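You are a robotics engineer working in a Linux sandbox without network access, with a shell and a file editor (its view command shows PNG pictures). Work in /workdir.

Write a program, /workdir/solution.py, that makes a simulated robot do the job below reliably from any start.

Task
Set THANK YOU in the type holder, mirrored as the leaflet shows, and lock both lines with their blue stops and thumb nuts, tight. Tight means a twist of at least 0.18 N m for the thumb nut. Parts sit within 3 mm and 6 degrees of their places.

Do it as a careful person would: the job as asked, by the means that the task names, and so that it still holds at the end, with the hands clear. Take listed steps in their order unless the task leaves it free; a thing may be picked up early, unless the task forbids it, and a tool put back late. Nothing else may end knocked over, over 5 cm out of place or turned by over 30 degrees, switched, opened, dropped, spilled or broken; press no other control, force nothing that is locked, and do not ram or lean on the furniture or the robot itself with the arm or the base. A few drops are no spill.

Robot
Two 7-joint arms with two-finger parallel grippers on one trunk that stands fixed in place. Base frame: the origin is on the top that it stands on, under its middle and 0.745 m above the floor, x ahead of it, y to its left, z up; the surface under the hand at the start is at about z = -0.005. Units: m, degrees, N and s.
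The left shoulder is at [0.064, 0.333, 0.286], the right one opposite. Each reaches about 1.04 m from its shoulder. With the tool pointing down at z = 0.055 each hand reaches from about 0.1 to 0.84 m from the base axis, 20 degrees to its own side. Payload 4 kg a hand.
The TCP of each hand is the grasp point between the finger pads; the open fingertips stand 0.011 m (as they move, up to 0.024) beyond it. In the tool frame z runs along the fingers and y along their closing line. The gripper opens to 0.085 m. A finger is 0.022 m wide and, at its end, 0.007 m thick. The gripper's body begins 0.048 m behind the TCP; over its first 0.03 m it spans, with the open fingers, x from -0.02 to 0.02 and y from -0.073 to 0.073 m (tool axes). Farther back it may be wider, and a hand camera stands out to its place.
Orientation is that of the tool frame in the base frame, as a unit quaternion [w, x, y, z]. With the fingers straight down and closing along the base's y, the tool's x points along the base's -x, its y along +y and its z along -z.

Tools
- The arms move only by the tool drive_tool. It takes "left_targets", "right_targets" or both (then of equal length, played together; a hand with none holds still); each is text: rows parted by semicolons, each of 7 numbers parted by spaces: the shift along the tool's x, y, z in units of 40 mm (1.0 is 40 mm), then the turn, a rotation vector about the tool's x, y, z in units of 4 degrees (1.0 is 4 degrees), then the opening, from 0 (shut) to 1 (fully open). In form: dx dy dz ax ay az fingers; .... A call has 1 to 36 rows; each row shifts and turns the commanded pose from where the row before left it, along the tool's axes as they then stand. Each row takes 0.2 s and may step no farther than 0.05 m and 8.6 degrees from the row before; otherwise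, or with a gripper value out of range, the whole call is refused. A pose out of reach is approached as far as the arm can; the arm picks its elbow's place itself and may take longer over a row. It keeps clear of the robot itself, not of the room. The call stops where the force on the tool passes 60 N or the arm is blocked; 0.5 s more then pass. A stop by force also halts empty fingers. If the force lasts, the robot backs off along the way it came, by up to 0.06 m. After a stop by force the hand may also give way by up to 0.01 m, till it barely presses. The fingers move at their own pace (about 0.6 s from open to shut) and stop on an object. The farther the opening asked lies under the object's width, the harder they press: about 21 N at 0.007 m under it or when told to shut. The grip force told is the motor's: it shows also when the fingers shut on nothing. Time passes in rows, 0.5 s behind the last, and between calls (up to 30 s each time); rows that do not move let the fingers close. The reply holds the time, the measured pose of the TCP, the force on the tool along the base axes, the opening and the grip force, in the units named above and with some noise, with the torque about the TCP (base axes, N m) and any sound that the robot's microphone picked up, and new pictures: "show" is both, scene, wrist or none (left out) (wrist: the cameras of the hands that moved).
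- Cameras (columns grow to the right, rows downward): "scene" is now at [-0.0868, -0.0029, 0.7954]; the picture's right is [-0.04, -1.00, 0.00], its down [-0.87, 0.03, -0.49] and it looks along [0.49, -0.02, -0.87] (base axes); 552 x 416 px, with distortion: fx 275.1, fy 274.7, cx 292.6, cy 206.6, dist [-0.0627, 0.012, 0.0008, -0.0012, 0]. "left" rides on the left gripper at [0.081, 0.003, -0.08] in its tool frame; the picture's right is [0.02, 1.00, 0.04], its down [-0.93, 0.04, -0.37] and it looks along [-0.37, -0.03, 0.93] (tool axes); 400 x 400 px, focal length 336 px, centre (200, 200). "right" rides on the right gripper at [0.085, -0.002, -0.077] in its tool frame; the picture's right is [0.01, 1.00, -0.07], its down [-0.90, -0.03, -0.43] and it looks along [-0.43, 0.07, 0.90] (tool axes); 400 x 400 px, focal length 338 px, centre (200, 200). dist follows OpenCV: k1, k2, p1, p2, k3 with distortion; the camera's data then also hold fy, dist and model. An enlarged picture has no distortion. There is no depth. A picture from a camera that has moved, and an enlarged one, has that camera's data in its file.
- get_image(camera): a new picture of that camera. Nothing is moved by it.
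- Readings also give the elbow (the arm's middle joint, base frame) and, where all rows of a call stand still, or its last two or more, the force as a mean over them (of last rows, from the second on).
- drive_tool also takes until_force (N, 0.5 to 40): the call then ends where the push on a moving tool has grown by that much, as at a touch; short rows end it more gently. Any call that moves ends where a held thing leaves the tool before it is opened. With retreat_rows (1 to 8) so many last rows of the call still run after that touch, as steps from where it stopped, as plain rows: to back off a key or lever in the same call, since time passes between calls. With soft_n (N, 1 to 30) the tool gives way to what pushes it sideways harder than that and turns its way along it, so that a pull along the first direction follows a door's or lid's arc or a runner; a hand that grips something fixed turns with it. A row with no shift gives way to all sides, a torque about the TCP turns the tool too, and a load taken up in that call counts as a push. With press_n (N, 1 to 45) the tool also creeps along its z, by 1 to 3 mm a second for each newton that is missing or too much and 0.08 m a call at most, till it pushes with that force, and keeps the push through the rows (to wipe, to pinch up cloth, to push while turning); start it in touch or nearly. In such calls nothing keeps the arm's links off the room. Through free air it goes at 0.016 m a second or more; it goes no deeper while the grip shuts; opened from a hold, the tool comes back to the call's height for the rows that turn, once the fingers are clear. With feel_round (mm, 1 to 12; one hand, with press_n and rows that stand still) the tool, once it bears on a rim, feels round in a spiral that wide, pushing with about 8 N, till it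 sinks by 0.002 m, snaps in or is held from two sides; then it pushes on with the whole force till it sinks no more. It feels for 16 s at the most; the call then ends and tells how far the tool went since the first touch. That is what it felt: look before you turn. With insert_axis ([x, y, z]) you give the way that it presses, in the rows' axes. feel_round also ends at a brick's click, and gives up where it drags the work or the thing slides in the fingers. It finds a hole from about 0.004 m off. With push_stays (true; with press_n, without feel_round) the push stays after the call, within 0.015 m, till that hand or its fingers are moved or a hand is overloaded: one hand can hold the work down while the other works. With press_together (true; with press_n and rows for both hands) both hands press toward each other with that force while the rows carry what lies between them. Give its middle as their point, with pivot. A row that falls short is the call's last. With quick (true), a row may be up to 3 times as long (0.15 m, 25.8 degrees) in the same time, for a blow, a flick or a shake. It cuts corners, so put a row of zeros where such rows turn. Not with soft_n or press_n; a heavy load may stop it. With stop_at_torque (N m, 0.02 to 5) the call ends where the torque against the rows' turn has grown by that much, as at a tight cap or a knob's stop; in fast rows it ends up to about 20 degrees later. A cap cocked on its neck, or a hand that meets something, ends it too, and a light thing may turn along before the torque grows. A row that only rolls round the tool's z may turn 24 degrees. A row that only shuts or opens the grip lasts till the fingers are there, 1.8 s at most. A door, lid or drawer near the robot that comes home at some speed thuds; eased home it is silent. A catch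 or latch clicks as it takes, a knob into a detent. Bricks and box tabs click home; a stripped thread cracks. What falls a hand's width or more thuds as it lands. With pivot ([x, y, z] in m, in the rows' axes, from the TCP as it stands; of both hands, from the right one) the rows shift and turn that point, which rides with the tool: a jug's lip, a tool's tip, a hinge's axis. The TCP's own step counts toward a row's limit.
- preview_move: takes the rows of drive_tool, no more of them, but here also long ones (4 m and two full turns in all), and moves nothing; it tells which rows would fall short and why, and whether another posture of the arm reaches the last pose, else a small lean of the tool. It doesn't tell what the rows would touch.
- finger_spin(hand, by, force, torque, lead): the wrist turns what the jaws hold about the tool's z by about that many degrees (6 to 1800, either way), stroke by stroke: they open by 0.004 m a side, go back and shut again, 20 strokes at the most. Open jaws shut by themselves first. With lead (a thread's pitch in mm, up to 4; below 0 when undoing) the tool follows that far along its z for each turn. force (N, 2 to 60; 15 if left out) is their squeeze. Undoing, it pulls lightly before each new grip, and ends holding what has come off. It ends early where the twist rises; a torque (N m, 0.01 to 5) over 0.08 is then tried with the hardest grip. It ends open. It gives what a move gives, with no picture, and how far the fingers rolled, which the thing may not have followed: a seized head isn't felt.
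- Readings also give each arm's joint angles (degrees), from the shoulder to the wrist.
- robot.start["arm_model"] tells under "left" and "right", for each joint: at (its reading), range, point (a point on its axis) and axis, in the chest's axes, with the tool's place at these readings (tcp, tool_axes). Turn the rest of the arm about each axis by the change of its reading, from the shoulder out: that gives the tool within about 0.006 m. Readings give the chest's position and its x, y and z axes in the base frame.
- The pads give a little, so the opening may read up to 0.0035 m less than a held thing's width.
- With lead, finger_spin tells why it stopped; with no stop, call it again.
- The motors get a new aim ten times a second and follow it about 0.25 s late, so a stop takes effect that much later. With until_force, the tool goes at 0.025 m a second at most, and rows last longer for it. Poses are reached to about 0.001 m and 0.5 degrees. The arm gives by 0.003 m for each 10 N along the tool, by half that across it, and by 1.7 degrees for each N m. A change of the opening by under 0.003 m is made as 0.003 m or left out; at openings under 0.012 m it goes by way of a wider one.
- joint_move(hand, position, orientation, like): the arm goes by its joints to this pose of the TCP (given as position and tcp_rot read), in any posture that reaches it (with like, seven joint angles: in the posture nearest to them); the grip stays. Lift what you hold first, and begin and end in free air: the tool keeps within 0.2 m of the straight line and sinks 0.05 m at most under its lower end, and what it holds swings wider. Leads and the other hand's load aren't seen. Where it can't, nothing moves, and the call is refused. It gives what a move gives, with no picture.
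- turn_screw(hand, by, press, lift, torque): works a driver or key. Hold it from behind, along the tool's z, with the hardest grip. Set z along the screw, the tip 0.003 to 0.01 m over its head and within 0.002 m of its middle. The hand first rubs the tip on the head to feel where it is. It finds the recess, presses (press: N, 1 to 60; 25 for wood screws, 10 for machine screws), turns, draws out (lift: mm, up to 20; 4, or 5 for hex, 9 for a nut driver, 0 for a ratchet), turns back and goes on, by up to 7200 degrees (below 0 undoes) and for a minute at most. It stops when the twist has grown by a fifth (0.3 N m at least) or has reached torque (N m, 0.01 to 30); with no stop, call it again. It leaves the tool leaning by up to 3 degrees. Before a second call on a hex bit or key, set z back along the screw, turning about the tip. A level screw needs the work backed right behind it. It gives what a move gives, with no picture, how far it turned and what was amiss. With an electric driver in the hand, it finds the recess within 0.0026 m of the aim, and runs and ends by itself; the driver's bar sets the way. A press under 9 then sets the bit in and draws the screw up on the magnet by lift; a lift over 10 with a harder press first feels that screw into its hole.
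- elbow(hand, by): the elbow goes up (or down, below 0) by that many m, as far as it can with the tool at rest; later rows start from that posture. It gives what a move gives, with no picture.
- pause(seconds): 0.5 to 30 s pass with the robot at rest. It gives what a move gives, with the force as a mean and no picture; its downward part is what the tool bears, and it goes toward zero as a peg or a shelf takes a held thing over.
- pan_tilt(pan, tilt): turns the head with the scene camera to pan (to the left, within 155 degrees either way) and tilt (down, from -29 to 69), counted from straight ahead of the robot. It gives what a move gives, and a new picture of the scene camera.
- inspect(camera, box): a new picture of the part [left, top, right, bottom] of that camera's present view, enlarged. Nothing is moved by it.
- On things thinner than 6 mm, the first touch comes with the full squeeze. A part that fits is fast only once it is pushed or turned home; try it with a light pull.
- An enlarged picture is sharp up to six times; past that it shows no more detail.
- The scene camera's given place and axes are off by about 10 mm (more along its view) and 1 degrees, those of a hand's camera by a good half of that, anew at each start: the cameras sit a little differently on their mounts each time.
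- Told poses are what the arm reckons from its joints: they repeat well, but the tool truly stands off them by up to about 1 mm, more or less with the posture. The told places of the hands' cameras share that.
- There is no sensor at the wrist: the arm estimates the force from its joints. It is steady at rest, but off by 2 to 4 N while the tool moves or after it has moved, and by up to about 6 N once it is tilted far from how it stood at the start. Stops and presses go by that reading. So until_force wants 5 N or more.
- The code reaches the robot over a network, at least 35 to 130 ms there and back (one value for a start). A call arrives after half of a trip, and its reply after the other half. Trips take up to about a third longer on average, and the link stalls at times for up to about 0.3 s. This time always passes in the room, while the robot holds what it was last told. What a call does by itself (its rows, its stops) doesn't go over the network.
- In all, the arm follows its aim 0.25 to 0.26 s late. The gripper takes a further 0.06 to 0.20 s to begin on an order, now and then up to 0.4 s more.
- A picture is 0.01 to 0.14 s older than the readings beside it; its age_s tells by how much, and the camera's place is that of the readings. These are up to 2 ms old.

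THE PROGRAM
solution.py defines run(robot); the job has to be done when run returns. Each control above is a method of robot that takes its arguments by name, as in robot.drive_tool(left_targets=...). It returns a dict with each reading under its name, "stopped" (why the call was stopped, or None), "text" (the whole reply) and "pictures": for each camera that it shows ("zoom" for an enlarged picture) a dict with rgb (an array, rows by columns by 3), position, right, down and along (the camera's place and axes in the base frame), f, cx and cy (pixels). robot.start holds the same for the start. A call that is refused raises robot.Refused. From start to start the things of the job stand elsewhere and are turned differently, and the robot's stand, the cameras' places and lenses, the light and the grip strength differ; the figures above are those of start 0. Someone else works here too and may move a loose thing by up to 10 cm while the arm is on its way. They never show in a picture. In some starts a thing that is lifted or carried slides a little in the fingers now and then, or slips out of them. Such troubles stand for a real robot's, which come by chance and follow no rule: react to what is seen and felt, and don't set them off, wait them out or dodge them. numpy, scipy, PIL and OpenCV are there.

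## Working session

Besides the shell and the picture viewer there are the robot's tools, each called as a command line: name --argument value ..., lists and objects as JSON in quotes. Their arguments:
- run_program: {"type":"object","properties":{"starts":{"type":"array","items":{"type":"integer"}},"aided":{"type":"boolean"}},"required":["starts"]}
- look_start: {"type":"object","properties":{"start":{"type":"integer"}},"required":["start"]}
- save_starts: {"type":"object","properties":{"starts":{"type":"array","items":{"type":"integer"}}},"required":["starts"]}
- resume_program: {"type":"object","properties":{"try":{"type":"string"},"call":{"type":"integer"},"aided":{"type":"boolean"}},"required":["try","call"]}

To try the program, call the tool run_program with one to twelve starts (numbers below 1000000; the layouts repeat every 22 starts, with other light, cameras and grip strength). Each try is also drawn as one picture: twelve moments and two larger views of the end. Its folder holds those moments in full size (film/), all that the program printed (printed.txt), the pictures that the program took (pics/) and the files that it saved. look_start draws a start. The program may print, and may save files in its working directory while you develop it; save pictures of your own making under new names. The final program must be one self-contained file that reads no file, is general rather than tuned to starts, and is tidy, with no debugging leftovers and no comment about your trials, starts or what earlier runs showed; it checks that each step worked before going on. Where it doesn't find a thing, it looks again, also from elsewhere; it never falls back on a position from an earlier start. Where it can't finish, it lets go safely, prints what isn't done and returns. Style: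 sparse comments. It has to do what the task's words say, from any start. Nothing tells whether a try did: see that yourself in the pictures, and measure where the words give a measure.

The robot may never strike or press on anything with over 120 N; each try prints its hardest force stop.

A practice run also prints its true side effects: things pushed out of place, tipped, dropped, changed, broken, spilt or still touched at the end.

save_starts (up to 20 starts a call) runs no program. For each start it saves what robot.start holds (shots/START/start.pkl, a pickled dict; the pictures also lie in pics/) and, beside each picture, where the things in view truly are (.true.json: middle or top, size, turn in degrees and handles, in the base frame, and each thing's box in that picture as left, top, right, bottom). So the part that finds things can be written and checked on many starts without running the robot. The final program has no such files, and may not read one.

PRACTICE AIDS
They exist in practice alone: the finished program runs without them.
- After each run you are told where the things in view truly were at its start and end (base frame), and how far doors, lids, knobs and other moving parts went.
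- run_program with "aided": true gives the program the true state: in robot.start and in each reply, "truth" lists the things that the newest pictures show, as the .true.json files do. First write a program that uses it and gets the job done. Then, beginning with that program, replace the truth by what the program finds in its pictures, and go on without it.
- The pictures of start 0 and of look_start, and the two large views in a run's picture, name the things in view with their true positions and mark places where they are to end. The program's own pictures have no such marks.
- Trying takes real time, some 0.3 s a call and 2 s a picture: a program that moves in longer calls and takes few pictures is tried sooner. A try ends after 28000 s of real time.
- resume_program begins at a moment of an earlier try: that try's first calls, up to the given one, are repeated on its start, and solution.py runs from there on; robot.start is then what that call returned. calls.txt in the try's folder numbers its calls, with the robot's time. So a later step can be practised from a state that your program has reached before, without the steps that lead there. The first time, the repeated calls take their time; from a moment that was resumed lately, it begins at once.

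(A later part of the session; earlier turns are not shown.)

```bash
cd /workdir && wc -l dev/src/*.py && cat dev/src/j_job.py
```

```text
   110 dev/src/a_geo.py
   135 dev/src/b_kin.py
    78 dev/src/c_view.py
   150 dev/src/d_edges.py
   121 dev/src/e_holder.py
   207 dev/src/f_parts.py
   130 dev/src/f_room.py
   167 dev/src/g_arm.py
   366 dev/src/h_plan.py
   414 dev/src/i_look.py
   372 dev/src/j_job.py
  2250 total


# ---------------------------------------------------------------- the job

TWIST = 0.22  # N m: the 0.18 that counts as tight, and a margin for the arm's reading
OFFSETS = np.array([0 * X, -1.2 * X, 1.2 * X, Y, -Y, -2.3 * X, 2.3 * X]) * MM


class Job(Scout):
    """Takes each part to its place and tightens the nuts."""

    def __init__(self, robot):
        super().__init__(robot)
        self.held = self.plan = None
        self.last_seen = None

    def work(self):
        self.get_bearings()
        slots = self.world.slots
        self.complete([slot for slot in slots if slot.shape.name not in ("stop", "nut")])
        self.complete([slot for slot in slots if slot.shape.name != "nut"])
        self.complete(slots)

    def complete(self, slots):
        """Fills the slots in order, then looks them all over and mends what is amiss."""
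        for _ in range(3):
            for slot in slots:
                self.last_seen = None
                self.persist(slot)
            if self.audit(slots):
                return
        raise Unfinished("parts do not stay in their places")

    def persist(self, slot):
        """Sets a slot's part, and tightens it if it is a nut, starting over after each setback."""
        for _ in range(28):
            try:
                if slot.part or self.advance(slot):
                    if slot.shape.name != "nut" or slot.tight or self.tighten(slot):
                        return
            except (Setback, self.robot.Refused):
                self.recover()
        raise Unfinished(f"{slot} could not be {'tightened' if slot.part else 'set'}")

    def audit(self, slots):
        """Looks at parts that have been set; those that are not in place count as loose again."""
        world = self.world
        doubtful = [slot for slot in slots if slot.part and not slot.tight]
        self.arm.gap = 0.03
        for slant, end in itertools.product((0, 0.3, -0.3), (-45 * MM, -115 * MM)):
            near = [slot for slot in doubtful if abs(slot.present_pose()[0, 3] - end) < 0.045]
            target = apply(world.holder, [end, 0, 0.01])
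            if near and self.look(target, [0.24, 0.28], world.holder[:3, :3] @ [slant, 0.1, -1]):
                view = self.close_up(target, 0.06)
                doubtful = [slot for slot in doubtful if slot not in near or not self.check_slot(slot, view)]
        for slot in doubtful:
            slot.part = None
        return all(slot.part for slot in slots)

    def advance(self, slot):
        """Makes one move toward filling a slot, and tells if it is filled."""
        world = self.world
        later = [other for other in world.slots[world.slots.index(slot):] if other in world.filled(slot.line)]
        if later:
            if later[-1].tight:
                raise Unfinished(f"{slot} is out of place in a locked line")
            part, later[-1].part = later[-1].part, None
            return self.put_aside(part)
        part = self.find(slot.shape, self.last_seen)
        for other in world.loose_parts():
            if other is not part and world.over_holder(other.place, 0):
                return self.put_aside(other)
        return self.move(part, lambda part: self.choose_plan(part, slot))

    def put_aside(self, part):
        return self.move(part, lambda part: self.world.plan_relay(part, self.arm))

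    def choose_plan(self, part, slot):
        """Straight into the slot if that is easy enough, else by way of a free spot."""
        straight, ideal = self.world.plan_setting(part, slot, self.arm)
        if not ideal:
            raise Unfinished(f"no hand can get to the place of {slot}")
        if straight and straight.cost < ideal.cost + 30 + 100 * part.relays:
            return straight
        return self.world.plan_relay(part, ideal.arm, ideal.grip) or straight

    def move(self, part, planner):
        self.last_seen = part.place
        plan = planner(part)
        if not plan:
            return self.make_room(part)
        for graze in np.arange(4) * 0.5 * MM:
            self.use(plan.arm)
            part = self.approach(part, plan)
            around, gaps = self.world.obstacles(self.arm, part), pick_gaps(part, plan.width)
            if min(around.clearance(part.pose @ plan.grip, finger_balls(gap)) for gap in gaps) > -graze:
                break
            other = planner(part)
            plan = other or plan
            if other and plan.arm is self.arm and angle_between(part.pose @ plan.grip, self.arm.aim) < 15:
                break
        else:
            return False
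        self.pick(part, plan)
        return self.set_in() if plan.slot else self.put_down()

    def make_room(self, part):
        """For a part that cannot be gripped: opens less wide, moves a neighbour, or looks for more room."""
        world = self.world
        if not part.cramped:
            part.cramped = True
            return False
        near = [other for other in world.loose_parts() if 0 < length(other.place - part.place) < 0.07]
        for other in sorted(near, key=lambda other: length(other.place - part.place)):
            if world.plan_relay(other, self.arm):
                return self.put_aside(other)
        self.forget(part)
        between = np.mean([arm.base for arm in self.arms], 0) + 0.3 * X
        self.survey(lambda: False, 1.0 * (length(world.map.cells - between) < 0.2), 0.42)
        return False

    def approach(self, part, plan):
        """Brings the open hand over a part and measures from two sides where it is now."""
        arm, world, views = self.arm, self.world, []
        arm.gap = max(pick_gaps(part, plan.width))
        grip, around = part.pose @ plan.grip, world.obstacles(arm)
        first = next((tool for tool in grip @ OVERLOOKS if np.isfinite(strain(arm.base, tool))
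                      and around.arm_clearance(arm.base, tool, arm.gap) > 0.012
                      and around.clearance(tool, finger_balls(arm.gap)) > 0.01), None)
        try:
            for tool in [first] * (first is not None) + [grip @ BACK_OFF]:
                arm.drive([tool]) if views else self.travel(tool)
                views.insert(0, self.close_up(part.place).behind(world.part_boxes(part)))
        except Setback:
            world.failures.append((arm, grip))
            raise
        found = self.identify(views, part.place, part)
        if not found or found.shape is not part.shape or angle_between(found.pose, part.pose) > 20:
            world.refuted += [part.place] * (not found)
            self.forget(part)
            self.note(found)
            raise Setback(f"the {part.shape.name} is not as it was")
        part.pose = found.pose
        return part

    def reach_in(self, tool):
        """Lowers the open fingers round a part."""
        self.arm.drive([tool @ frame(-0.03 * Z)], step=0.015, swing=5)
        self.arm.drive([tool], step=0.004, touching=True, until_force=9)
        if length((self.arm.pose - tool)[:3, 3]) > 2.5 * MM:
            self.world.failures.append((self.arm, tool))
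            raise Setback("the fingers met something")

    def pick(self, part, plan):
        arm = self.arm
        self.reach_in(part.pose @ plan.grip)
        arm.set_gap(0)
        if abs(arm.opening - plan.width) > (1.5 if plan.slot and part.shape.name != "nut" else 3.5) * MM:
            self.world.failures.append((arm, arm.pose))
            raise Setback(f"the {part.shape.name} is not between the fingers")
        self.forget(part)
        self.held, self.plan = part, plan
        plan.grip = plan.grip @ frame(apply(inverse(part.pose @ plan.grip), arm.pose[:3, 3]) * [1, 0, 1])
        self.lift()

    def lift(self):
        self.arm.drive([shifted(self.arm.aim, 0.04 * Z)], step=0.012)

    def carry(self, pose):
        """Takes the held part through free air to a pose."""
        hull = apply(inverse(self.plan.grip), self.held.shape.hull[::2])
        self.travel(pose @ self.plan.grip, np.column_stack([hull, np.zeros(len(hull))]))

    def check_hold(self):
        """Measures how the held part sits in the fingers, and gives the close-up."""
        arm, plan, shape = self.arm, self.plan, self.held.shape
        if arm.opening < plan.width - 4 * MM:
            raise Setback(f"the {shape.name} slipped out")
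        expected = arm.pose @ inverse(plan.grip)
        view = self.close_up(expected[:3, 3] - 0.012 * Z)
        found = fit_held(shape, view, expected, arm.pose @ frame((tip_reach(plan.width) - 4 * MM) * Z))
        if found.share < 0.55:
            raise Setback(f"the {shape.name} sits askew in the fingers")
        plan.grip = inverse(found.pose) @ arm.pose
        return view.behind(moved(found.pose, shape.boxes) + self.world.part_boxes())

    def set_in(self):
        """Takes the held part into its slot, and tells if it is seen there afterwards."""
        arm, world, plan, slot = self.arm, self.world, self.plan, self.plan.slot
        on_stud = slot.shape.name in ("stop", "nut")
        line = world.filled(slot.line)
        push = max(other.short for other in [plan, *line]) - plan.short + 2.5 * MM
        gap = frame(-push * X * (not on_stud))
        thread = LONGEST_THREAD * MM * (slot.shape.name == "nut")
        height = 0.021 if thread else 0.029
        self.carry(shifted(arm.holder @ gap @ plan.goal, 0.05 * Z))
        self.last_seen = apply(arm.holder, plan.goal[:3, 3])
        for offset in OFFSETS:
            arm.drive([shifted(arm.holder @ gap @ plan.goal, height * Z) @ plan.grip], step=0.012, swing=4)
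            holder = self.holder_in(self.check_hold())
            if not world.fits(arm, plan):
                raise Setback(f"the {slot.shape.name} has slid too far in the fingers")
            tool = holder @ shifted(gap, offset) @ plan.goal @ plan.grip
            arm.drive([shifted(tool, (height - 3 * MM) * Z)], step=0.008, swing=4)
            raised = self.lower(tool, on_stud)
            if raised < max(thread, 3 * MM):
                break
            self.lift_to(tool[2, 3] + height)
        else:
            raise Setback(f"{slot} does not go in")
        if not on_stud:
            self.close_line(holder @ plan.goal @ plan.grip, holder[:3, 0])
        slot.part, slot.short, slot.raised = self.held, plan.short, np.clip(raised - MM, 0, thread)
        for other in [*line, slot]:
            other.short = min(other.short, plan.short)
            other.part.pose = world.holder @ other.present_pose()
        self.release(RELEASE_PLAY)
        return self.check_slot(slot, self.close_up(slot.part.place)) or self.audit([slot])

    def lower(self, tool, firmly):
        """Lowers the held part till it bears on something, and gives the height that it falls short by."""
        depth = -1.5 * MM if firmly else 1.2 * MM
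        self.arm.drive([shifted(tool, depth * Z)], step=0.0015, touching=True, until_force=6)
        return self.arm.pose[2, 3] - tool[2, 3]

    def close_line(self, home, along):
        """Slides the held part, just clear of the channel's floor, against its line and sets it down."""
        arm, press = self.arm, 0 if self.plan.short else 1.8 * MM
        arm.drive([arm.aim])
        arm.drive([shifted(home, 1.2 * MM * Z + press * along)] * 3, step=0.001, touching=True)
        reached = np.clip((arm.pose - home)[:3, 3] @ along - 0.2 * MM, -2 * MM, 2 * MM)
        arm.drive([shifted(home, reached * along - 0.3 * MM * Z)], step=0.001, touching=True)

    def lift_to(self, z):
        self.arm.drive([shifted(self.arm.aim, max(z - self.arm.aim[2, 3], 0) * Z)], step=0.012)

    def choose_rest(self):
        """Finds a place on the table for the held part, as it now sits in the fingers."""
        plan, taker = self.plan, self.plan.taker or self.arm
        rest = self.world.plan_rest(self.arm, taker, self.held, plan.grip[None], np.zeros(1), plan.width)
        plan.goal = rest.goal if rest else self.held.pose

    def put_down(self):
        """Puts the held part on the table, to be taken up anew."""
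        arm, plan, part = self.arm, self.plan, self.held
        self.carry(shifted(plan.goal, 0.04 * Z))
        planned = plan.grip
        with suppress(Setback):
            self.check_hold()
        if angle_between(planned, plan.grip) > 6:
            self.choose_rest()
            self.carry(shifted(plan.goal, 0.04 * Z))
        self.last_seen = plan.goal[:3, 3]
        arm.drive([shifted(plan.goal, 0.014 * Z) @ plan.grip], step=0.01, swing=4)
        self.lower(plan.goal @ plan.grip, True)
        part.pose, part.circled, part.cramped = plan.goal, False, False
        part.relays += 1
        self.release(PICK_PLAY)
        return False

    def release(self, play):
        self.world.parts.append(self.held)
        self.held = None
        self.arm.set_gap(self.arm.opening + play)
        self.arm.drive([self.arm.aim @ BACK_OFF], step=0.012)

    def recover(self):
        """Gets the working hand empty and clear of things after a step went wrong."""
        arm, world = self.arm, self.world
        for attempt in range(5):
            with suppress(Setback, self.robot.Refused):
                if self.held:
                    arm.set_gap(0)
                    if arm.opening > 6 * MM and attempt < 3:
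                        self.lift_to(world.table + 0.1)
                        self.choose_rest()
                        return self.put_down()
                    if arm.opening > 6 * MM:
                        below = shifted(arm.aim, (world.table + 0.02 - arm.aim[2, 3]) * Z)
                        arm.drive([below], step=0.004, touching=True, until_force=6)
                    self.held, self.last_seen = None, arm.pose[:3, 3] * [1, 1, 0]
                if arm.pose[2, 3] < world.table + 0.075:
                    arm.set_gap(max(arm.gap, arm.opening + RELEASE_PLAY * (arm.gap == 0)))
                    ways = np.stack([shifted(arm.aim, 0.05 * Z), arm.aim @ BACK_OFF])
                    order = np.argsort(-world.obstacles(arm).arm_clearance(arm.base, ways, arm.gap))
                    arm.drive([ways[order[attempt % 2]]], step=0.012)
                return self.lift_to(world.table + 0.1)

    def stroke(self, plan, swing, **options):
        """Goes back with open fingers, grips the nut and turns it on. Tells if the twist stopped it."""
        def arc(last, sink):
            shares = np.linspace(0, 1, int(abs(last - angle()) / 8) + 2)[1:]
            turns = turn(Z, angle() + shares * (last - angle()))
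            return plan.goal @ frame(-sink * np.outer(shares, Z), turns) @ plan.grip

        def angle():
            return bearing((inverse(plan.goal) @ arm.aim @ inverse(plan.grip))[:, 0])

        arm, (start, end) = self.arm, plan.sweep
        arm.drive(arc(start, 0), swing=8.4)
        idle = arm.force
        arm.set_gap(0)
        if abs(arm.opening - plan.width) > 3.5 * MM:
            raise Setback("the nut is not between the fingers")
        push = arm.force - idle
        lead = THREAD_PITCH * MM * (start - end) / 360
        stalled = arm.drive(arc(end, lead), swing=swing, touching=True, **options)
        push += arm.force
        arm.set_gap(plan.width + SPIN_PLAY)
        # The nut pushes the gripping hand toward its true axis.
        plan.goal = shifted(plan.goal, np.clip(push - arm.force, -8, 8) * [1, 1, 0] * 0.035 * MM)
        return stalled

    def work_nut(self, plan):
        """Turns a nut down as far as it stands over its seat. On the seat it is wrung as far as the
        fingers can, and this tells if it twice bore the twist."""
        arm, slot, bore = self.arm, plan.slot, False
        arm.gap = plan.width + SPIN_PLAY
        self.travel(arm.holder @ slot.pose @ plan.grip @ frame(-0.03 * Z))
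        plan.goal = self.holder_in(self.close_up(slot.part.place).behind(self.world.part_boxes())) @ slot.pose
        self.reach_in(plan.goal @ plan.grip)
        turns, swing = slot.raised / (THREAD_PITCH * MM) + 0.4, 8.4
        if slot.raised < 1.5 * MM:
            stalls = (self.stroke(plan, 4.2, stop_at_torque=TWIST) for _ in range(10))
            bore = any(stalls) and any(stalls)
            turns, swing = 0.7, 4.2
        for _ in range(int(np.ceil(360 * turns / np.ptp(plan.sweep)))):
            self.stroke(plan, swing)
        arm.drive([arm.aim @ BACK_OFF], step=0.012)
        return bore

    def tighten(self, slot):
        """Works a nut till it has borne the twist and is seen to have sunk no farther."""
        plan = self.world.plan_strokes(slot, self.arm)
        if not plan:
            raise Unfinished(f"no hand can turn {slot}")
        self.use(plan.arm)
        bore = False
        for _ in range(6):
            height = self.nut_height(slot)
            if height is None:
                slot.part = None
                return False
            if bore and abs(height - slot.raised) < 0.3 * THREAD_PITCH * MM:
                slot.tight = True
                return True
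            slot.raised = height
            bore = self.work_nut(plan)
        return False

    def stand_clear(self):
        if self.arm:
            self.recover()
            with suppress(Setback, self.robot.Refused):
                polar = to_polar(self.arm.base, self.arm.aim)
                polar[1:5] = 0.4, TALLEST + 0.1, 0, 0
                self.travel(from_polar(self.arm.base, polar))

    def undone(self):
        return [f"{slot} is not {'tight' if slot.part else 'set'}" for slot in self.world.slots
                if not slot.part or slot.shape.name == "nut" and not slot.tight] or ["nothing is set"]


def run(robot):
    job = Job(robot)
    try:
        job.work()
        print("THANK YOU is set and both lines are locked.")
    except Exception as reason:
        print(f"Stopped because {reason}. Not done: {'; '.join(job.undone())}.")
    finally:
        job.stand_clear()
```

```bash
cd /workdir && ls runs | tail -20 && cat dev/build.sh dev/sum.sh dev/lg.sh dev/trace.py dev/ed.py
```

```text
034_start15
034_start17
034_start18
034_start19
034_start21
035_start110
035_start111
035_start112
035_start113
035_start114
035_start115
035_start116
035_start117
035_start118
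035_start119
035_start120
035_start121
036_start116
036_start138
036_start160
#!/bin/sh
cd /workdir
python3 - <<'PY'
import glob,re
s='\n\n\n'.join(open(f).read().strip('\n') for f in sorted(glob.glob('dev/src/[a-j]_*.py')))+'\n'
open('solution.py','w').write(re.sub(r'\n{4,}','\n\n\n',s))
PY
[ "$1" = clean ] || cat dev/trace.py "$@" >> solution.py
python3 -m py_compile solution.py
#!/bin/bash
# anomalies of the last run of each start
for s in "$@"; do d=$(ls -d /workdir/runs/*_start$s | tail -1); echo "== $s $(grep -o 'calibrate = [0-9.]*' $d/log.txt | head -1) $(tail -1 $d/log.txt | cut -c1-24)"
grep -E '!!|= False|SLOT.*False|REFUSED|TEXT|-> table|choose_plan.*None|Error|< search_holder|< read_letter' $d/log.txt | grep -vE '< advance|put_down =|< survey|< set_in !!|< pick !!.*met some|< approach !!.*(clear way|stopped|short)|< audit' | sed -E 's/  */ /g; s/ spacing block//g; s/ of line//g; s/\(the readings.*//; s/; the commanded.*//; s/(lower|travel|reach_in)\([^=!]*/\1 /; s/ at pose.*//; s/stopped in row [0-9]* \(.* hand\): //; s/Setback //; s/grip\[[^]]*\] //; s/ [0-9]*s\]/]/; s/\([0-9.]*s\)//' | cut -c1-${W:-110} | tail -n +${S:-1} | head -${N:-12}; done
#!/bin/bash
# lg.sh start from to
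d=$(ls -d /workdir/runs/*_start$1 | tail -1)
awk -F'[][ ]+' -v a=$2 -v b=$3 '$2>=a && $2<=b' $d/log.txt | grep -vE "use\(|stroke|identify.*None|STOPPED.*changed by|look|pick\(\)|set_in\(\)|< advance|approach\(|recover\(\)$|put_down\(\)|${X:-zzz}" | sed -E 's/  */ /g; s/ [0-9]*s\]/]/; s/\([0-9.]*s\)//; s/pose//g; s/identify\([^=]*/id /; s/ spacing block//g; s/; the commanded.*//; s/out of reach, approached as far as the arm can//; s/= None//; s/, arr\([0-9, ]*\)//; s/Setback //; s/stopped in row [0-9]* \([a-z]* hand\): //' | cut -c1-${W:-150} | head -${N:-40}


# ---- development tracing
import time as _time, pickle as _pickle, functools as _ft, traceback as _tb
np.set_printoptions(suppress=True, precision=4, linewidth=200)
_log = open("log.txt", "w", buffering=1)
_state = dict(depth=0, calls=0, t=0.0, n=0, truth={})


def LOG(*a):
    print(f"[{_state['calls']:4d} {_state['t']:6.0f}s]" + "  " * _state["depth"], *a, file=_log)


def _fmt(v):
    if isinstance(v, Sighting):
        name = getattr(v.shape, "name", "model")
        return (f"<{name} {np.round(v.place * 1e3, 1)} yaw{bearing(v.pose[:3, 0]):.1f} tilt{np.degrees(np.arccos(np.clip(v.pose[2, 2], -1, 1))):.0f}"
                f" s{v.share:.2f} m{v.merit:.0f}{'' if v.legible else ' illegible'}>")
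    if isinstance(v, Plan):
        g = "" if v.grip is None else f" grip{np.round(v.grip[:3, 3] * 1e3, 1)} lean{lean_of(v.grip):.0f}"
        return f"<plan {v.arm.side} c{v.cost:.0f}{g} -> {v.slot or 'table ' + (str(np.round(v.goal[:3, 3], 3)) if v.goal is not None else '')}>"
    if isinstance(v, Arm):
        return v.side
    if isinstance(v, Shape):
        return v.name
    if isinstance(v, View):
        return f"view{getattr(v, 'tag', '')}"
    if isinstance(v, np.ndarray) and v.shape == (4, 4):
        return f"pose{np.round(v[:3, 3] * 1e3, 1)}h{bearing(v[:3, 0]):.1f}l{min(lean_of(v), 180 - lean_of(v)):.1f}"
    if isinstance(v, np.ndarray):
        return str(np.round(v, 4)) if v.size < 8 else f"arr{v.shape}"
    if isinstance(v, (list, tuple)):
        return "[" + ", ".join(_fmt(x) for x in v[:4]) + (f"..{len(v)}" if len(v) > 4 else "") + "]"
    if isinstance(v, (float, np.floating)):
        return f"{v:.4g}"
    if callable(v) or type(v).__name__ == "dict_values":
        return "."
    return str(v)[:150]


def _trace(owner, name, extra=None):
    f = owner[name] if isinstance(owner, dict) else getattr(owner, name)
    skip = 0 if isinstance(owner, dict) else 1

    @_ft.wraps(f)
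    def g(*a, **k):
        head = f"{name}({', '.join(_fmt(x) for x in list(a[skip:]) + list(k.values()) if not isinstance(x, (Plan, Sighting)))})"
        _state.setdefault("pending", []).append([head, _state["depth"], False])
        for p in _state["pending"][:-1]:
            if not p[2]:
                d, _state["depth"] = _state["depth"], p[1]
                LOG(p[0])
                _state["depth"], p[2] = d, True
        _state["depth"] += 1
        t0 = _time.process_time()
        try:
            r = f(*a, **k)
        except BaseException as e:
            _state["depth"] -= 1
            p = _state["pending"].pop()
            LOG(("< " + name if p[2] else head), "!!", type(e).__name__, str(e)[:200])
            raise
        _state["depth"] -= 1
        p = _state["pending"].pop()
        dt = _time.process_time() - t0
        x = extra(r, *a) if extra else ""
        if not p[2] or r is not None or x:
            LOG(("< " + name if p[2] else head), "=", _fmt(r), x, f"({dt:.1f}s)" if dt > 1 else "")
        return r
    if isinstance(owner, dict):
        owner[name] = g
    else:
        setattr(owner, name, g)


def _keep(name):
    f = getattr(Arm, name)

    def g(self, *a, **k):
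        v = f(self, *a, **k)
        v.tag = _state["calls"]
        d = {key: x for key, x in v.__dict__.items() if key not in ("_tones", "rgb")}
        d["png"] = cv2.imencode(".png", v.rgb)[1]
        d.update(tool=self.pose, opening=self.opening, side=self.side, fix=self.fix)
        _pickle.dump(d, open(f"v{v.tag:04d}.pkl", "wb"))
        return v
    setattr(Arm, name, g)


_keep("photo"), _keep("close_up")
_fit = Model.fit
for _n in "get_ready use look find_holder find_leaflet survey overlook read_letter find search_holder".split():
    _trace(Scout, _n)
_trace(Scout, "travel", lambda r, s, *a: f"j{np.round(s.arm.joints).astype(int)}")
_trace(Scout, "note_leaflet")
_trace(Arm, "take_posture", lambda r, s, *a: f"j{np.round(s.joints).astype(int)}")
_trace(Scout, "calibrate", lambda r, s: f"fix{np.round(s.arm.fix[:3, 3] * 1e3, 1)} {np.round(Rotation.from_matrix(s.arm.fix[:3, :3]).as_rotvec(degrees=True), 2)} holder {_fmt(s.arm.holder)}")
for _n in "audit advance choose_plan make_room approach set_in put_down recover tighten stand_clear".split():
    _trace(Job, _n)
_arm = lambda r, s, *a: f"at {_fmt(s.arm.pose)} F{np.round(s.arm.force, 1)} open{s.arm.opening * 1e3:.1f}"
for _n in "reach_in pick lower".split():
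    _trace(Job, _n, _arm)
_trace(Job, "check_hold", lambda r, s, *a: f"grip {_fmt(s.plan.grip)}")
_stroke = Job.stroke


def _stroke_logged(self, plan, swing, **k):
    r = _stroke(self, plan, swing, **k)
    extra = ""
    if "truth" in self.robot.start and swing < 5:
        t = [t for t in self.robot.get_image(camera=self.arm.side)["truth"] if "nut" in t["name"] and length(np.array(t["centre"]) - plan.goal[:3, 3]) < 0.02]
        extra = f"yaw{t[0]['yaw']:.0f}" if t else "yaw?"
    LOG("stroke", ("S" if r else "s") if k else "p", f"g{_state.get('grip', 0):.1f} T{_state.get('twist', 0):.2f} z{self.arm.pose[2, 3] * 1e3:.1f} c{np.round(plan.goal[:3, 3] * 1e3, 1)}", extra)
    return r


_set_gap = Arm.set_gap


def _set_gap_logged(self, gap):
    before, _state["grip"] = _state["last"][self.side + "_ft_torque"][2], _state["last"][self.side + "_grip_force"]
    _set_gap(self, gap)
    _state["twist"] = before - _state["last"][self.side + "_ft_torque"][2]


Arm.set_gap = _set_gap_logged
_drive = Arm.drive


def _drive_logged(self, poses, *a, **k):
    try:
        return _drive(self, poses, *a, **k)
    except Setback as e:
        if "fell short" in str(e):
            LOG("SHORT", _fmt(self.pose), "goal", _fmt(poses[-1]), np.round(self.joints).astype(int))
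        raise


Arm.drive = _drive_logged
_trace(Scout, "nut_height")
Job.stroke = _stroke_logged
_trace(Scout, "identify")
_trace(Job, "close_line", _arm)
_settle, _cs = settle, Scout.check_slot


def _check_slot(self, slot, view, *a):
    got = []
    slot.shape.fit = lambda views, pose, *b: got.append((pose, _fit(slot.shape, views, pose, *b))) or got[-1][1]
    try:
        r = _cs(self, slot, view, *a)
    finally:
        del slot.shape.fit
    place, found = got[0][0], max(got, key=lambda g: g[1].merit)[1]
    LOG("SLOT", slot, f"view{view.tag}", r, np.round((view.at_height(found.place, place[2, 3]) - place[:3, 3]) @ place[:3, :3] * 1e3, 2)[:2], f"dz{(found.place[2] - place[2, 3]) * 1e3:.1f} a{angle_between(found.pose, place):.1f} s{found.share:.2f}")
    return r


Scout.check_slot = _check_slot


class _Spy:
    def __init__(self, robot):
        self._r, self.start, self.Refused = robot, robot.start, robot.Refused

    def __getattr__(self, name):
        f = getattr(self._r, name)

        def g(**k):
            _state["calls"] += 1
            try:
                r = f(**k)
            except self.Refused as e:
                LOG("REFUSED", name, str(e)[:300])
                raise
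            _state["t"] = r.get("time_s", _state["t"])
            if "left_grip_force" in r:
                _state["last"] = r
            if r.get("stopped"):
                LOG("STOPPED", name, r["stopped"])
            for line in r["text"].splitlines():
                if any(w in line.lower() for w in ("sound", "heard", "thud", "click", "short", "microphone")):
                    LOG("TEXT", line[:200])
            return r
        return g


_run = run
_Job_init = Job.__init__


def _init(self, robot):
    _state["job"] = self
    _Job_init(self, robot)


Job.__init__ = _init


def run(robot):
    try:
        _run(_Spy(robot))
    except Exception:
        LOG(_tb.format_exc())
        print(_tb.format_exc()[-600:])
    LOG("cpu", _time.process_time())
import glob
def sub(old,new,count=1):
    hits=[f for f in sorted(glob.glob('/workdir/dev/src/*.py')) if old in open(f).read()]
    assert len(hits)==1,(hits,old[:80])
    s=open(hits[0]).read();assert s.count(old)==count,(s.count(old),old[:80])
    open(hits[0],'w').write(s.replace(old,new))
def between(start,end,new):
    """replace from start up to (not including) end"""
    hits=[f for f in sorted(glob.glob('/workdir/dev/src/*.py')) if start in open(f).read()]
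    assert len(hits)==1,(hits,start[:80])
    s=open(hits[0]).read();assert s.count(start)==1,start
    i=s.index(start);j=s.index(end,i+len(start)) if end else len(s)
    open(hits[0],'w').write(s[:i]+new+s[j:])
```

```bash
cd /workdir && N=15 dev/sum.sh 116 138 160; ls runs/035_start116 runs/035_start116/film; ls runs/035_start116/pics | wc -l; grep -n "def check_slot" -A45 dev/src/i_look.py
```

```text
== 116 calibrate = 0.9477 [ 911   1967s] cpu 393.4
[ 100] travel !! there is no clear way
[ 111] < recover = False 
[ 131] choose_plan(the T 1) = <plan right c25 lean10 -> table [0.327 0.158 0.005]> 
[ 165] choose_plan(the H 1) = <plan left c39 lean0 -> table [ 0.347 -0.112 0.005]> 
[ 261] choose_plan(the K 1) = <plan left c23 lean10 -> table [0.137 0.708 0.005]> 
[ 307] < approach !! the Y is not as it was
[ 330] choose_plan(the O 2) = <plan left c38 lean0 -> table [ 0.347 -0.112 0.005]> 
[ 350] travel !! the left arm fell short
[ 350] < use !! the left arm fell short
[ 372] choose_plan(the U 2) = <plan right c36 lean20 -> table [0.317 0.168 0.005]> 
[ 376] < approach !! the U is not as it was
[ 387] < read_letter = <U [161.2 414. 12.8] yaw-122.3 tilt180 s0.95 m77 illegible> 
[ 387] choose_plan(the U 2) = <plan right c211 lean130 -> table [ 0.347 -0.112 0.005]> 
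[ 396] < pick !! the held thing left the tool
[ 408] TEXT right hand out of reach, approached as far as the arm can: row 2 (row 2: the arm would meet the ot
== 138 calibrate = 0.9518 [ 999   2198s] cpu 432.9
[ 133] travel !! there is no clear way
[ 144] < recover = False 
[ 164] choose_plan(the T 1) = <plan right c22 lean10 -> table [0.327 0.159 0.004]> 
[ 198] choose_plan(the H 1) = <plan left c39 lean0 -> table [ 0.357 -0.111 0.004]> 
[ 233] travel !! the left arm fell short
[ 233] < use !! the left arm fell short
[ 257] travel !! the right arm fell short
[ 257] < use !! the right arm fell short
[ 301] choose_plan(the K 1) = <plan left c22 lean10 -> table [0.237 0.719 0.004]> 
[ 361] choose_plan(the O 2) = <plan left c38 lean0 -> table [ 0.357 -0.111 0.004]> 
[ 412] < read_letter = <U [160.1 414.3 12.2] yaw58.1 tilt180 s1.00 m57 illegible> 
[ 412] choose_plan(the U 2) = <plan right c210 lean140 -> table [0.327 0.159 0.004]> 
[ 429] < read_letter = <U [327.3 158.7 4. ] yaw40.6 tilt90 s0.93 m80> 
[ 429] choose_plan(the U 2) = <plan right c77 lean60 -> table [ 0.357 -0.111 0.004]> 
[ 482] choose_plan(the stop 2) = <plan right c234 lean130 -> table [ 0.357 -0.111 0.016]> 
== 160 calibrate = 0.9477 [ 933   2076s] cpu 410.3
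[ 98] choose_plan(the long 2) = <plan right c58 lean30 -> table [ 0.356 -0.112 0.002]> 
[ 103] < approach !! the long is not as it was
[ 114] travel !! there is no clear way
[ 122] < recover = False 
[ 141] choose_plan(the T 1) = <plan right c25 lean10 -> table [ 0.356 -0.112 0.003]> 
[ 175] choose_plan(the H 1) = <plan left c39 lean0 -> table [ 0.356 -0.112 0.003]> 
[ 209] travel !! the left arm fell short
[ 209] < use !! the left arm fell short
[ 259] SLOT the A 1 view259 False [-1.22 -0. ] dz0.0 a0.2 s0.49
[ 261] SLOT the A 1 view261 False [-1.89 0.08] dz0.0 a0.2 s0.53
[ 263] SLOT the A 1 view263 False [-1.44 0.01] dz0.0 a0.3 s0.47
[ 265] SLOT the A 1 view265 False [ 0.75 -0.17] dz0.0 a0.9 s0.51
[ 265] < set_in = False 
[ 303] choose_plan(the K 1) = <plan left c22 lean10 -> table [0.236 0.718 0.003]> 
[ 364] choose_plan(the O 2) = <plan left c38 lean0 -> table [ 0.356 -0.112 0.003]> 
runs/035_start116:
calls.txt
film
film.png
pics
printed.txt
solution.py

runs/035_start116/film:
00_0s.png
01_56s.png
02_114s.png
03_207s.png
04_360s.png
05_586s.png
06_951s.png
07_1245s.png
08_1543s.png
09_1803s.png
10_2222s.png
11_2722s.png
670
379:    def check_slot(self, slot, view):
380-        """Whether a close-up shows the slot's part sitting in its place."""
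381-        world = self.world
382-        place = self.holder_in(view.behind(world.part_boxes())) @ slot.present_pose()
383-        starts = [shifted(place, shift * MM * place[:3, 0]) for shift in (0, -1.2, 1.2)]
384-        views = [view.behind(world.part_boxes(slot.part))]
385-        fits = [slot.shape.fit(views, start, [2, 2, 0.1, 0.2, 0.2, 4]) for start in starts]
386-        found = max(fits, key=merit_of)
387-        askew = angle_between(found.pose, place) * (slot.shape.name != "nut")
388-        stopped = any(other.shape.name == "stop" for other in world.filled(slot.line))
389-        leeway = (3.5 if slot.short else 2.7 if stopped else 1.9) * MM
390-        return found.share > 0.55 and length(found.place - place[:3, 3]) < leeway and askew < 4.5
391-
392-    def nut_height(self, slot):
393-        """How far a nut stands over its seat, seen from aside; None if it is not on its stud."""
394-        world, place = self.world, slot.part.place
395-        for side in (X, -Y, Y, X - Y, X + Y):
396-            if self.look(place, [0.2, 0.24, 0.28], world.holder[:3, :3] @ (0.8 * unit(side) - Z)):
397-                view = self.close_up(place)
398-                seat = self.holder_in(view.behind(world.part_boxes())) @ slot.pose
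399-                views = [view.behind(world.part_boxes(slot.part))]
400-                found = max((slot.shape.fit(views, shifted(seat, rise * MM * Z), [1, 1, 1, 0, 0, 0])
401-                             for rise in np.arange(-1, LONGEST_THREAD, 0.7)), key=merit_of)
402-                ahead = seat[:3, 3] - view.eye
403-                ray = (found.place - view.eye) @ turn(Z, bearing(ahead))
404-                _, aside, height = ray * length(ahead[:2]) / ray[0] - ahead[2] * Z
405-                if found.share > 0.55 and abs(aside) < 2 * MM and unit(ahead)[2] > -0.96:
406-                    return height
407-        return None
408-
409-
410-def retry(step, times):
411-    for _ in range(times - 1):
412-        with suppress(Setback):
413-            return step()
414-    return step()
```

```bash
cd /workdir && sed -n 1,215p dev/src/h_plan.py
```

```text
# ---------------------------------------------------------------- planning

PICK_PLAY, RELEASE_PLAY, SPIN_PLAY, LEAST_PLAY = 11 * MM, 7 * MM, 6 * MM, 4 * MM
BACK_OFF = frame(-0.055 * Z)
OVERLOOKS = frame([(-0.035, 0, -0.09), (-0.02, 0.04, -0.08), (-0.02, -0.04, -0.08),
                   (0, 0, -0.12), (0.04, 0, -0.09)])
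ACROSS_Y = np.eye(3)
ACROSS = ACROSS_Y, turn(Z, 90), turn(X, 90)


def handy(tools):
    """Whether the tool leans little enough, and has its fingers more beside than over each other."""
    return (lean_of(tools) < 63) & (abs(tools[..., 2, 1]) < 0.7)


def over_table(tools, gap):
    fingers, hand = (Obstacles(0).clearance(tools, balls)
                     for balls in (finger_balls(gap), hand_balls(gap + PICK_PLAY)))
    return handy(tools) & (fingers > 2.2 * MM) & (hand > 8.6 * MM)


def pick_gaps(part, width):
    """The openings with which the fingers hold a part and reach round it."""
    return width, width + (LEAST_PLAY if part.cramped else PICK_PLAY)


def variety(tools, costs):
    """Which grip is the cheapest for each way that the tool can point, the best first."""
    order = np.argsort(costs)[:np.isfinite(costs).sum()]
    _, firsts = np.unique(np.round(tools[order, :3, :3], 2).reshape(-1, 9), axis=0, return_index=True)
    return order[np.sort(firsts)]


class Grips:
    """Ways to hold a part across one of its axes: tool poses in its frame, and their costs."""

    def __init__(self, shape, across):
        half = abs(shape.half @ across)
        self.width = 2 * half[1]
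        u, v = np.meshgrid(*(np.arange(0.35 * MM - h, h, 0.7 * MM) for h in half[::2]))
        face = np.column_stack([u.ravel(), 0 * u.ravel(), v.ravel()])
        solid, side = Obstacles(-1, shape.boxes), (half[1] - 0.02 * MM) * Y
        face = face[np.all(solid.distance(np.stack([face + side, face - side]) @ across.T) < 0, 0)]
        grid = np.meshgrid(np.arange(-15, 15.1, 1.5), np.arange(6, 23, 1.2))
        shift, depth = np.reshape(grid, (2, -1, 1)) * MM
        tools, costs = [], []
        for axes in turn(Y, np.arange(0, 360, 10)):
            x, _, z = (face @ axes).T
            touched = (abs(x - x.mean() - shift) < FINGER_HALF_WIDTH) & (z < z.min() + depth - MM)
            weights = touched / np.maximum(touched.sum(1, keepdims=True), 1)
            spread = np.sqrt(abs(weights @ (x ** 2 + z ** 2) - (weights @ x) ** 2 - (weights @ z) ** 2)) / MM
            lever = (weights @ x - x.mean()) / MM
            off_centre = abs(lever - shift[:, 0] / MM)
            lacking = np.maximum(min(100, len(face) / 3) - touched.sum(1), 0)
            cost = 0.1 * off_centre ** 2 + 24 * np.maximum(off_centre - 6.5, 0)
            cost += 0.2 * abs(lever) + 0.4 * lacking
            good = (touched.sum(1) >= 36) & (off_centre < 8.5)
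            places = (x.mean() + shift) * X + (z.min() + depth - tip_reach(self.width)) * Z
            for flip in turn(Z, [0, 180]):
                tools.append(frame(axes=across @ axes) @ frame(places[good], flip))
                costs.append(60 / spread[good] + cost[good])
        self.tools, self.costs = np.concatenate(tools), np.concatenate(costs)


@dataclass(eq=False)
class Slot:
    """A part's place in the holder's frame, and the part once it is there. Where the hand cannot get to
    the place, the part is left short of it, and the next ones push it home. A nut is raised till run down."""

    shape: Shape
    line: int
    pose: np.ndarray
    part: Sighting = None
    short: float = 0.0
    raised: float = 0.0
    tight: bool = False

    def present_pose(self):
        return shifted(self.pose, self.raised * Z - self.short * X)

    def __str__(self):
        return f"the {self.shape.name} of line {self.line + 1}"


def make_slots(shapes, scale):
    """All places, in the leaflet's order: spacing blocks, letters, stops, nuts."""
    blocks, letters, stops, nuts = [], [], [], []
    for line, names in enumerate(LINES):
        end = np.array([0, CHANNEL_Y[line], -CHANNEL_DEPTH]) * scale * MM
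        stud = end + STUD_X[line] * scale * MM * X
        for name in names:
            shape = shapes[name]
            slot = Slot(shape, line, frame(end + shape.half * [-1, 0, 1]))
            (blocks if shape.is_block else letters).append(slot)
            end = end - (2 * shape.half[0] + 0.05 * MM) * X
        stop, nut = BLOCK_HEIGHT / 2 * Z - STOP_HOLE * X, (STOP_PLATE + NUT_HEIGHT / 2) * Z
        stops.append(Slot(shapes["stop"], line, frame(stud + stop * scale * MM)))
        nuts.append(Slot(shapes["nut"], line, frame(stud + nut * scale * MM)))
    return blocks + letters + stops + nuts


@dataclass(eq=False)
class Plan:
    """Which arm holds a part how, and where the part goes: into a slot, or onto the table."""

    cost: float
    arm: Arm
    grip: np.ndarray
    width: float
    goal: np.ndarray
    slot: Slot = None
    short: float = 0.0
    sweep: np.ndarray = None
    taker: Arm = None


def cheapest(plans):
    possible = (plan for plan in plans if plan and np.isfinite(plan.cost))
    return min(possible, key=lambda plan: plan.cost, default=None)


class World:
    """What is known of the table, and the plans that follow from it."""

    def __init__(self, arms):
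        self.arms = arms
        self.table, self.scale = TALLEST, USUAL_SCALE
        self.holder = self.holder_model = self.map = None
        self.shapes, self.slots, self.parts, self.leaflet, self.board = {}, [], [], [], []
        self.feet = [box((-0.053, 0.053), (-0.053, 0.053), (-0.02, 0.003), frame(arm.base)) for arm in arms]
        self.failures, self.refuted = [], []
        self._grips, self._rests = {}, {}

    def grips(self, shape, across=ACROSS_Y):
        key = shape.name, across.tobytes()
        if key not in self._grips:
            self._grips[key] = Grips(shape, across)
        return self._grips[key]

    def rests(self, shape):
        """How a part can be put on the table: the cost of the moves that it then takes to right it, its pose
        and grips for the first move. Where the table is in the fingers' way, it is let go just over it."""
        if shape not in self._rests:
            turns = (frame(axes=rest) @ twin for twin in shape.symmetries for rest in shape.rests)
            turns = {tuple(np.round(pose[2], 2) + 0): pose for pose in turns}.values()
            poses = [shifted(pose, (drop - shape.foot(pose)) * Z) for drop in (0, 7 * MM) for pose in turns]
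            grips = [self.grips(shape, across) for across in ACROSS]
            tools, costs = map(np.concatenate, zip(*((each.tools, each.costs) for each in grips)))
            puts = np.block([[over_table(pose @ each.tools, each.width) for each in grips] for pose in poses])
            takes = np.tile(puts[:len(turns)], (2, 1))
            moving = np.array([not shape.is_upright(pose) for pose in poses])
            efforts, dropping = 300 * moving, np.repeat([0, 200], len(turns))
            for _ in range(4):
                efforts = dropping + moving * (150 + np.where(takes @ puts.T, efforts, 900).min(1))
            onward = [tools[variety(tools, np.where(fit & puts[efforts < effort].any(0), costs, np.inf))]
                      for fit, effort in zip(takes, efforts - dropping)]
            self._rests[shape] = sorted(zip(efforts, poses, onward), key=lambda rest: rest[0])
        return self._rests[shape]

    def loose_parts(self):
        return [part for part in self.parts if all(slot.part is not part for slot in self.slots)]

    def filled(self, line):
        return [slot for slot in self.slots if slot.part and slot.line == line]

    def all_found(self):
        wanted = Counter(slot.shape.name for slot in self.slots)
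        missing = wanted - Counter(part.shape.name for part in self.parts if part.legible)
        unread = sum(not part.legible for part in self.parts)
        return set(missing) <= set(LETTERS) and missing.total() <= unread

    def over_holder(self, point, margin):
        bounds = np.array([FLANGE_X, BODY_Y]) * self.scale * MM
        offset = apply(inverse(self.holder), point)[:2] - bounds.mean(1)
        return all(abs(offset) < np.ptp(bounds, axis=1) / 2 + [margin, max(margin, 0)])

    def grounded(self, part, view, doubt):
        """A part's pose, moved along the line of sight onto the nearest thing that could bear it."""
        foot, poses = part.shape.foot(part.pose), []
        top, board = self.holder[2, 3], Obstacles(-1, self.board)
        channel = top - CHANNEL_DEPTH * self.scale * MM
        for level, bears in ((self.table, lambda place: True),
                             (self.table + BOARD_HEIGHT, lambda place: board.distance(place) < 0.022),
                             (top, lambda place: self.over_holder(place, 0)),
                             (channel, lambda place: self.over_holder(place, 0))):
            place = view.at_height(part.place, part.place[2] + level - foot)
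            if bears(place) and abs(level - max(foot, self.table)) < doubt:
                poses.append(frame(place, part.pose[:3, :3]))
        return min(poses, key=lambda pose: abs(pose[2, 3] - part.place[2]), default=part.pose)

    def part_boxes(self, *without):
        return [item for part in self.parts if part not in without
                for item in moved(part.pose, part.shape.boxes)]

    def rods(self, arm, column=0.055):
        """The arms' columns, the head's mast and the other arm."""
        rods = [(0 * Z, 0.3 * Z, 0.05), (0.3 * Z, np.array([-0.14, 0, 0.85]), 0.06)]
        for other in self.arms:
            rods += [(other.base, other.base + 0.3 * Z, column)] + other.rods() * (other is not arm)
        return rods

    def screens(self, arm, tool):
        """What may block the view of a hand's camera, but for the hand."""
        _, elbow, wrist = elbow_up(arm.base, tool)
        own = [(arm.base + SHOULDER_Z * Z, elbow, 0.06), (elbow, wrist, 0.05)]
        return self.leaflet + self.feet + [rod_box(*rod) for rod in self.rods(arm, 0.047) + own]

    def obstacles(self, arm, *without):
        boxes = self.leaflet + self.feet + self.board + self.part_boxes(*without)
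        if self.holder_model:
            boxes += moved(shifted(self.holder, MM * Z), self.holder_model.boxes)
        return Obstacles(self.table + 1.5 * MM, boxes, self.rods(arm))
```

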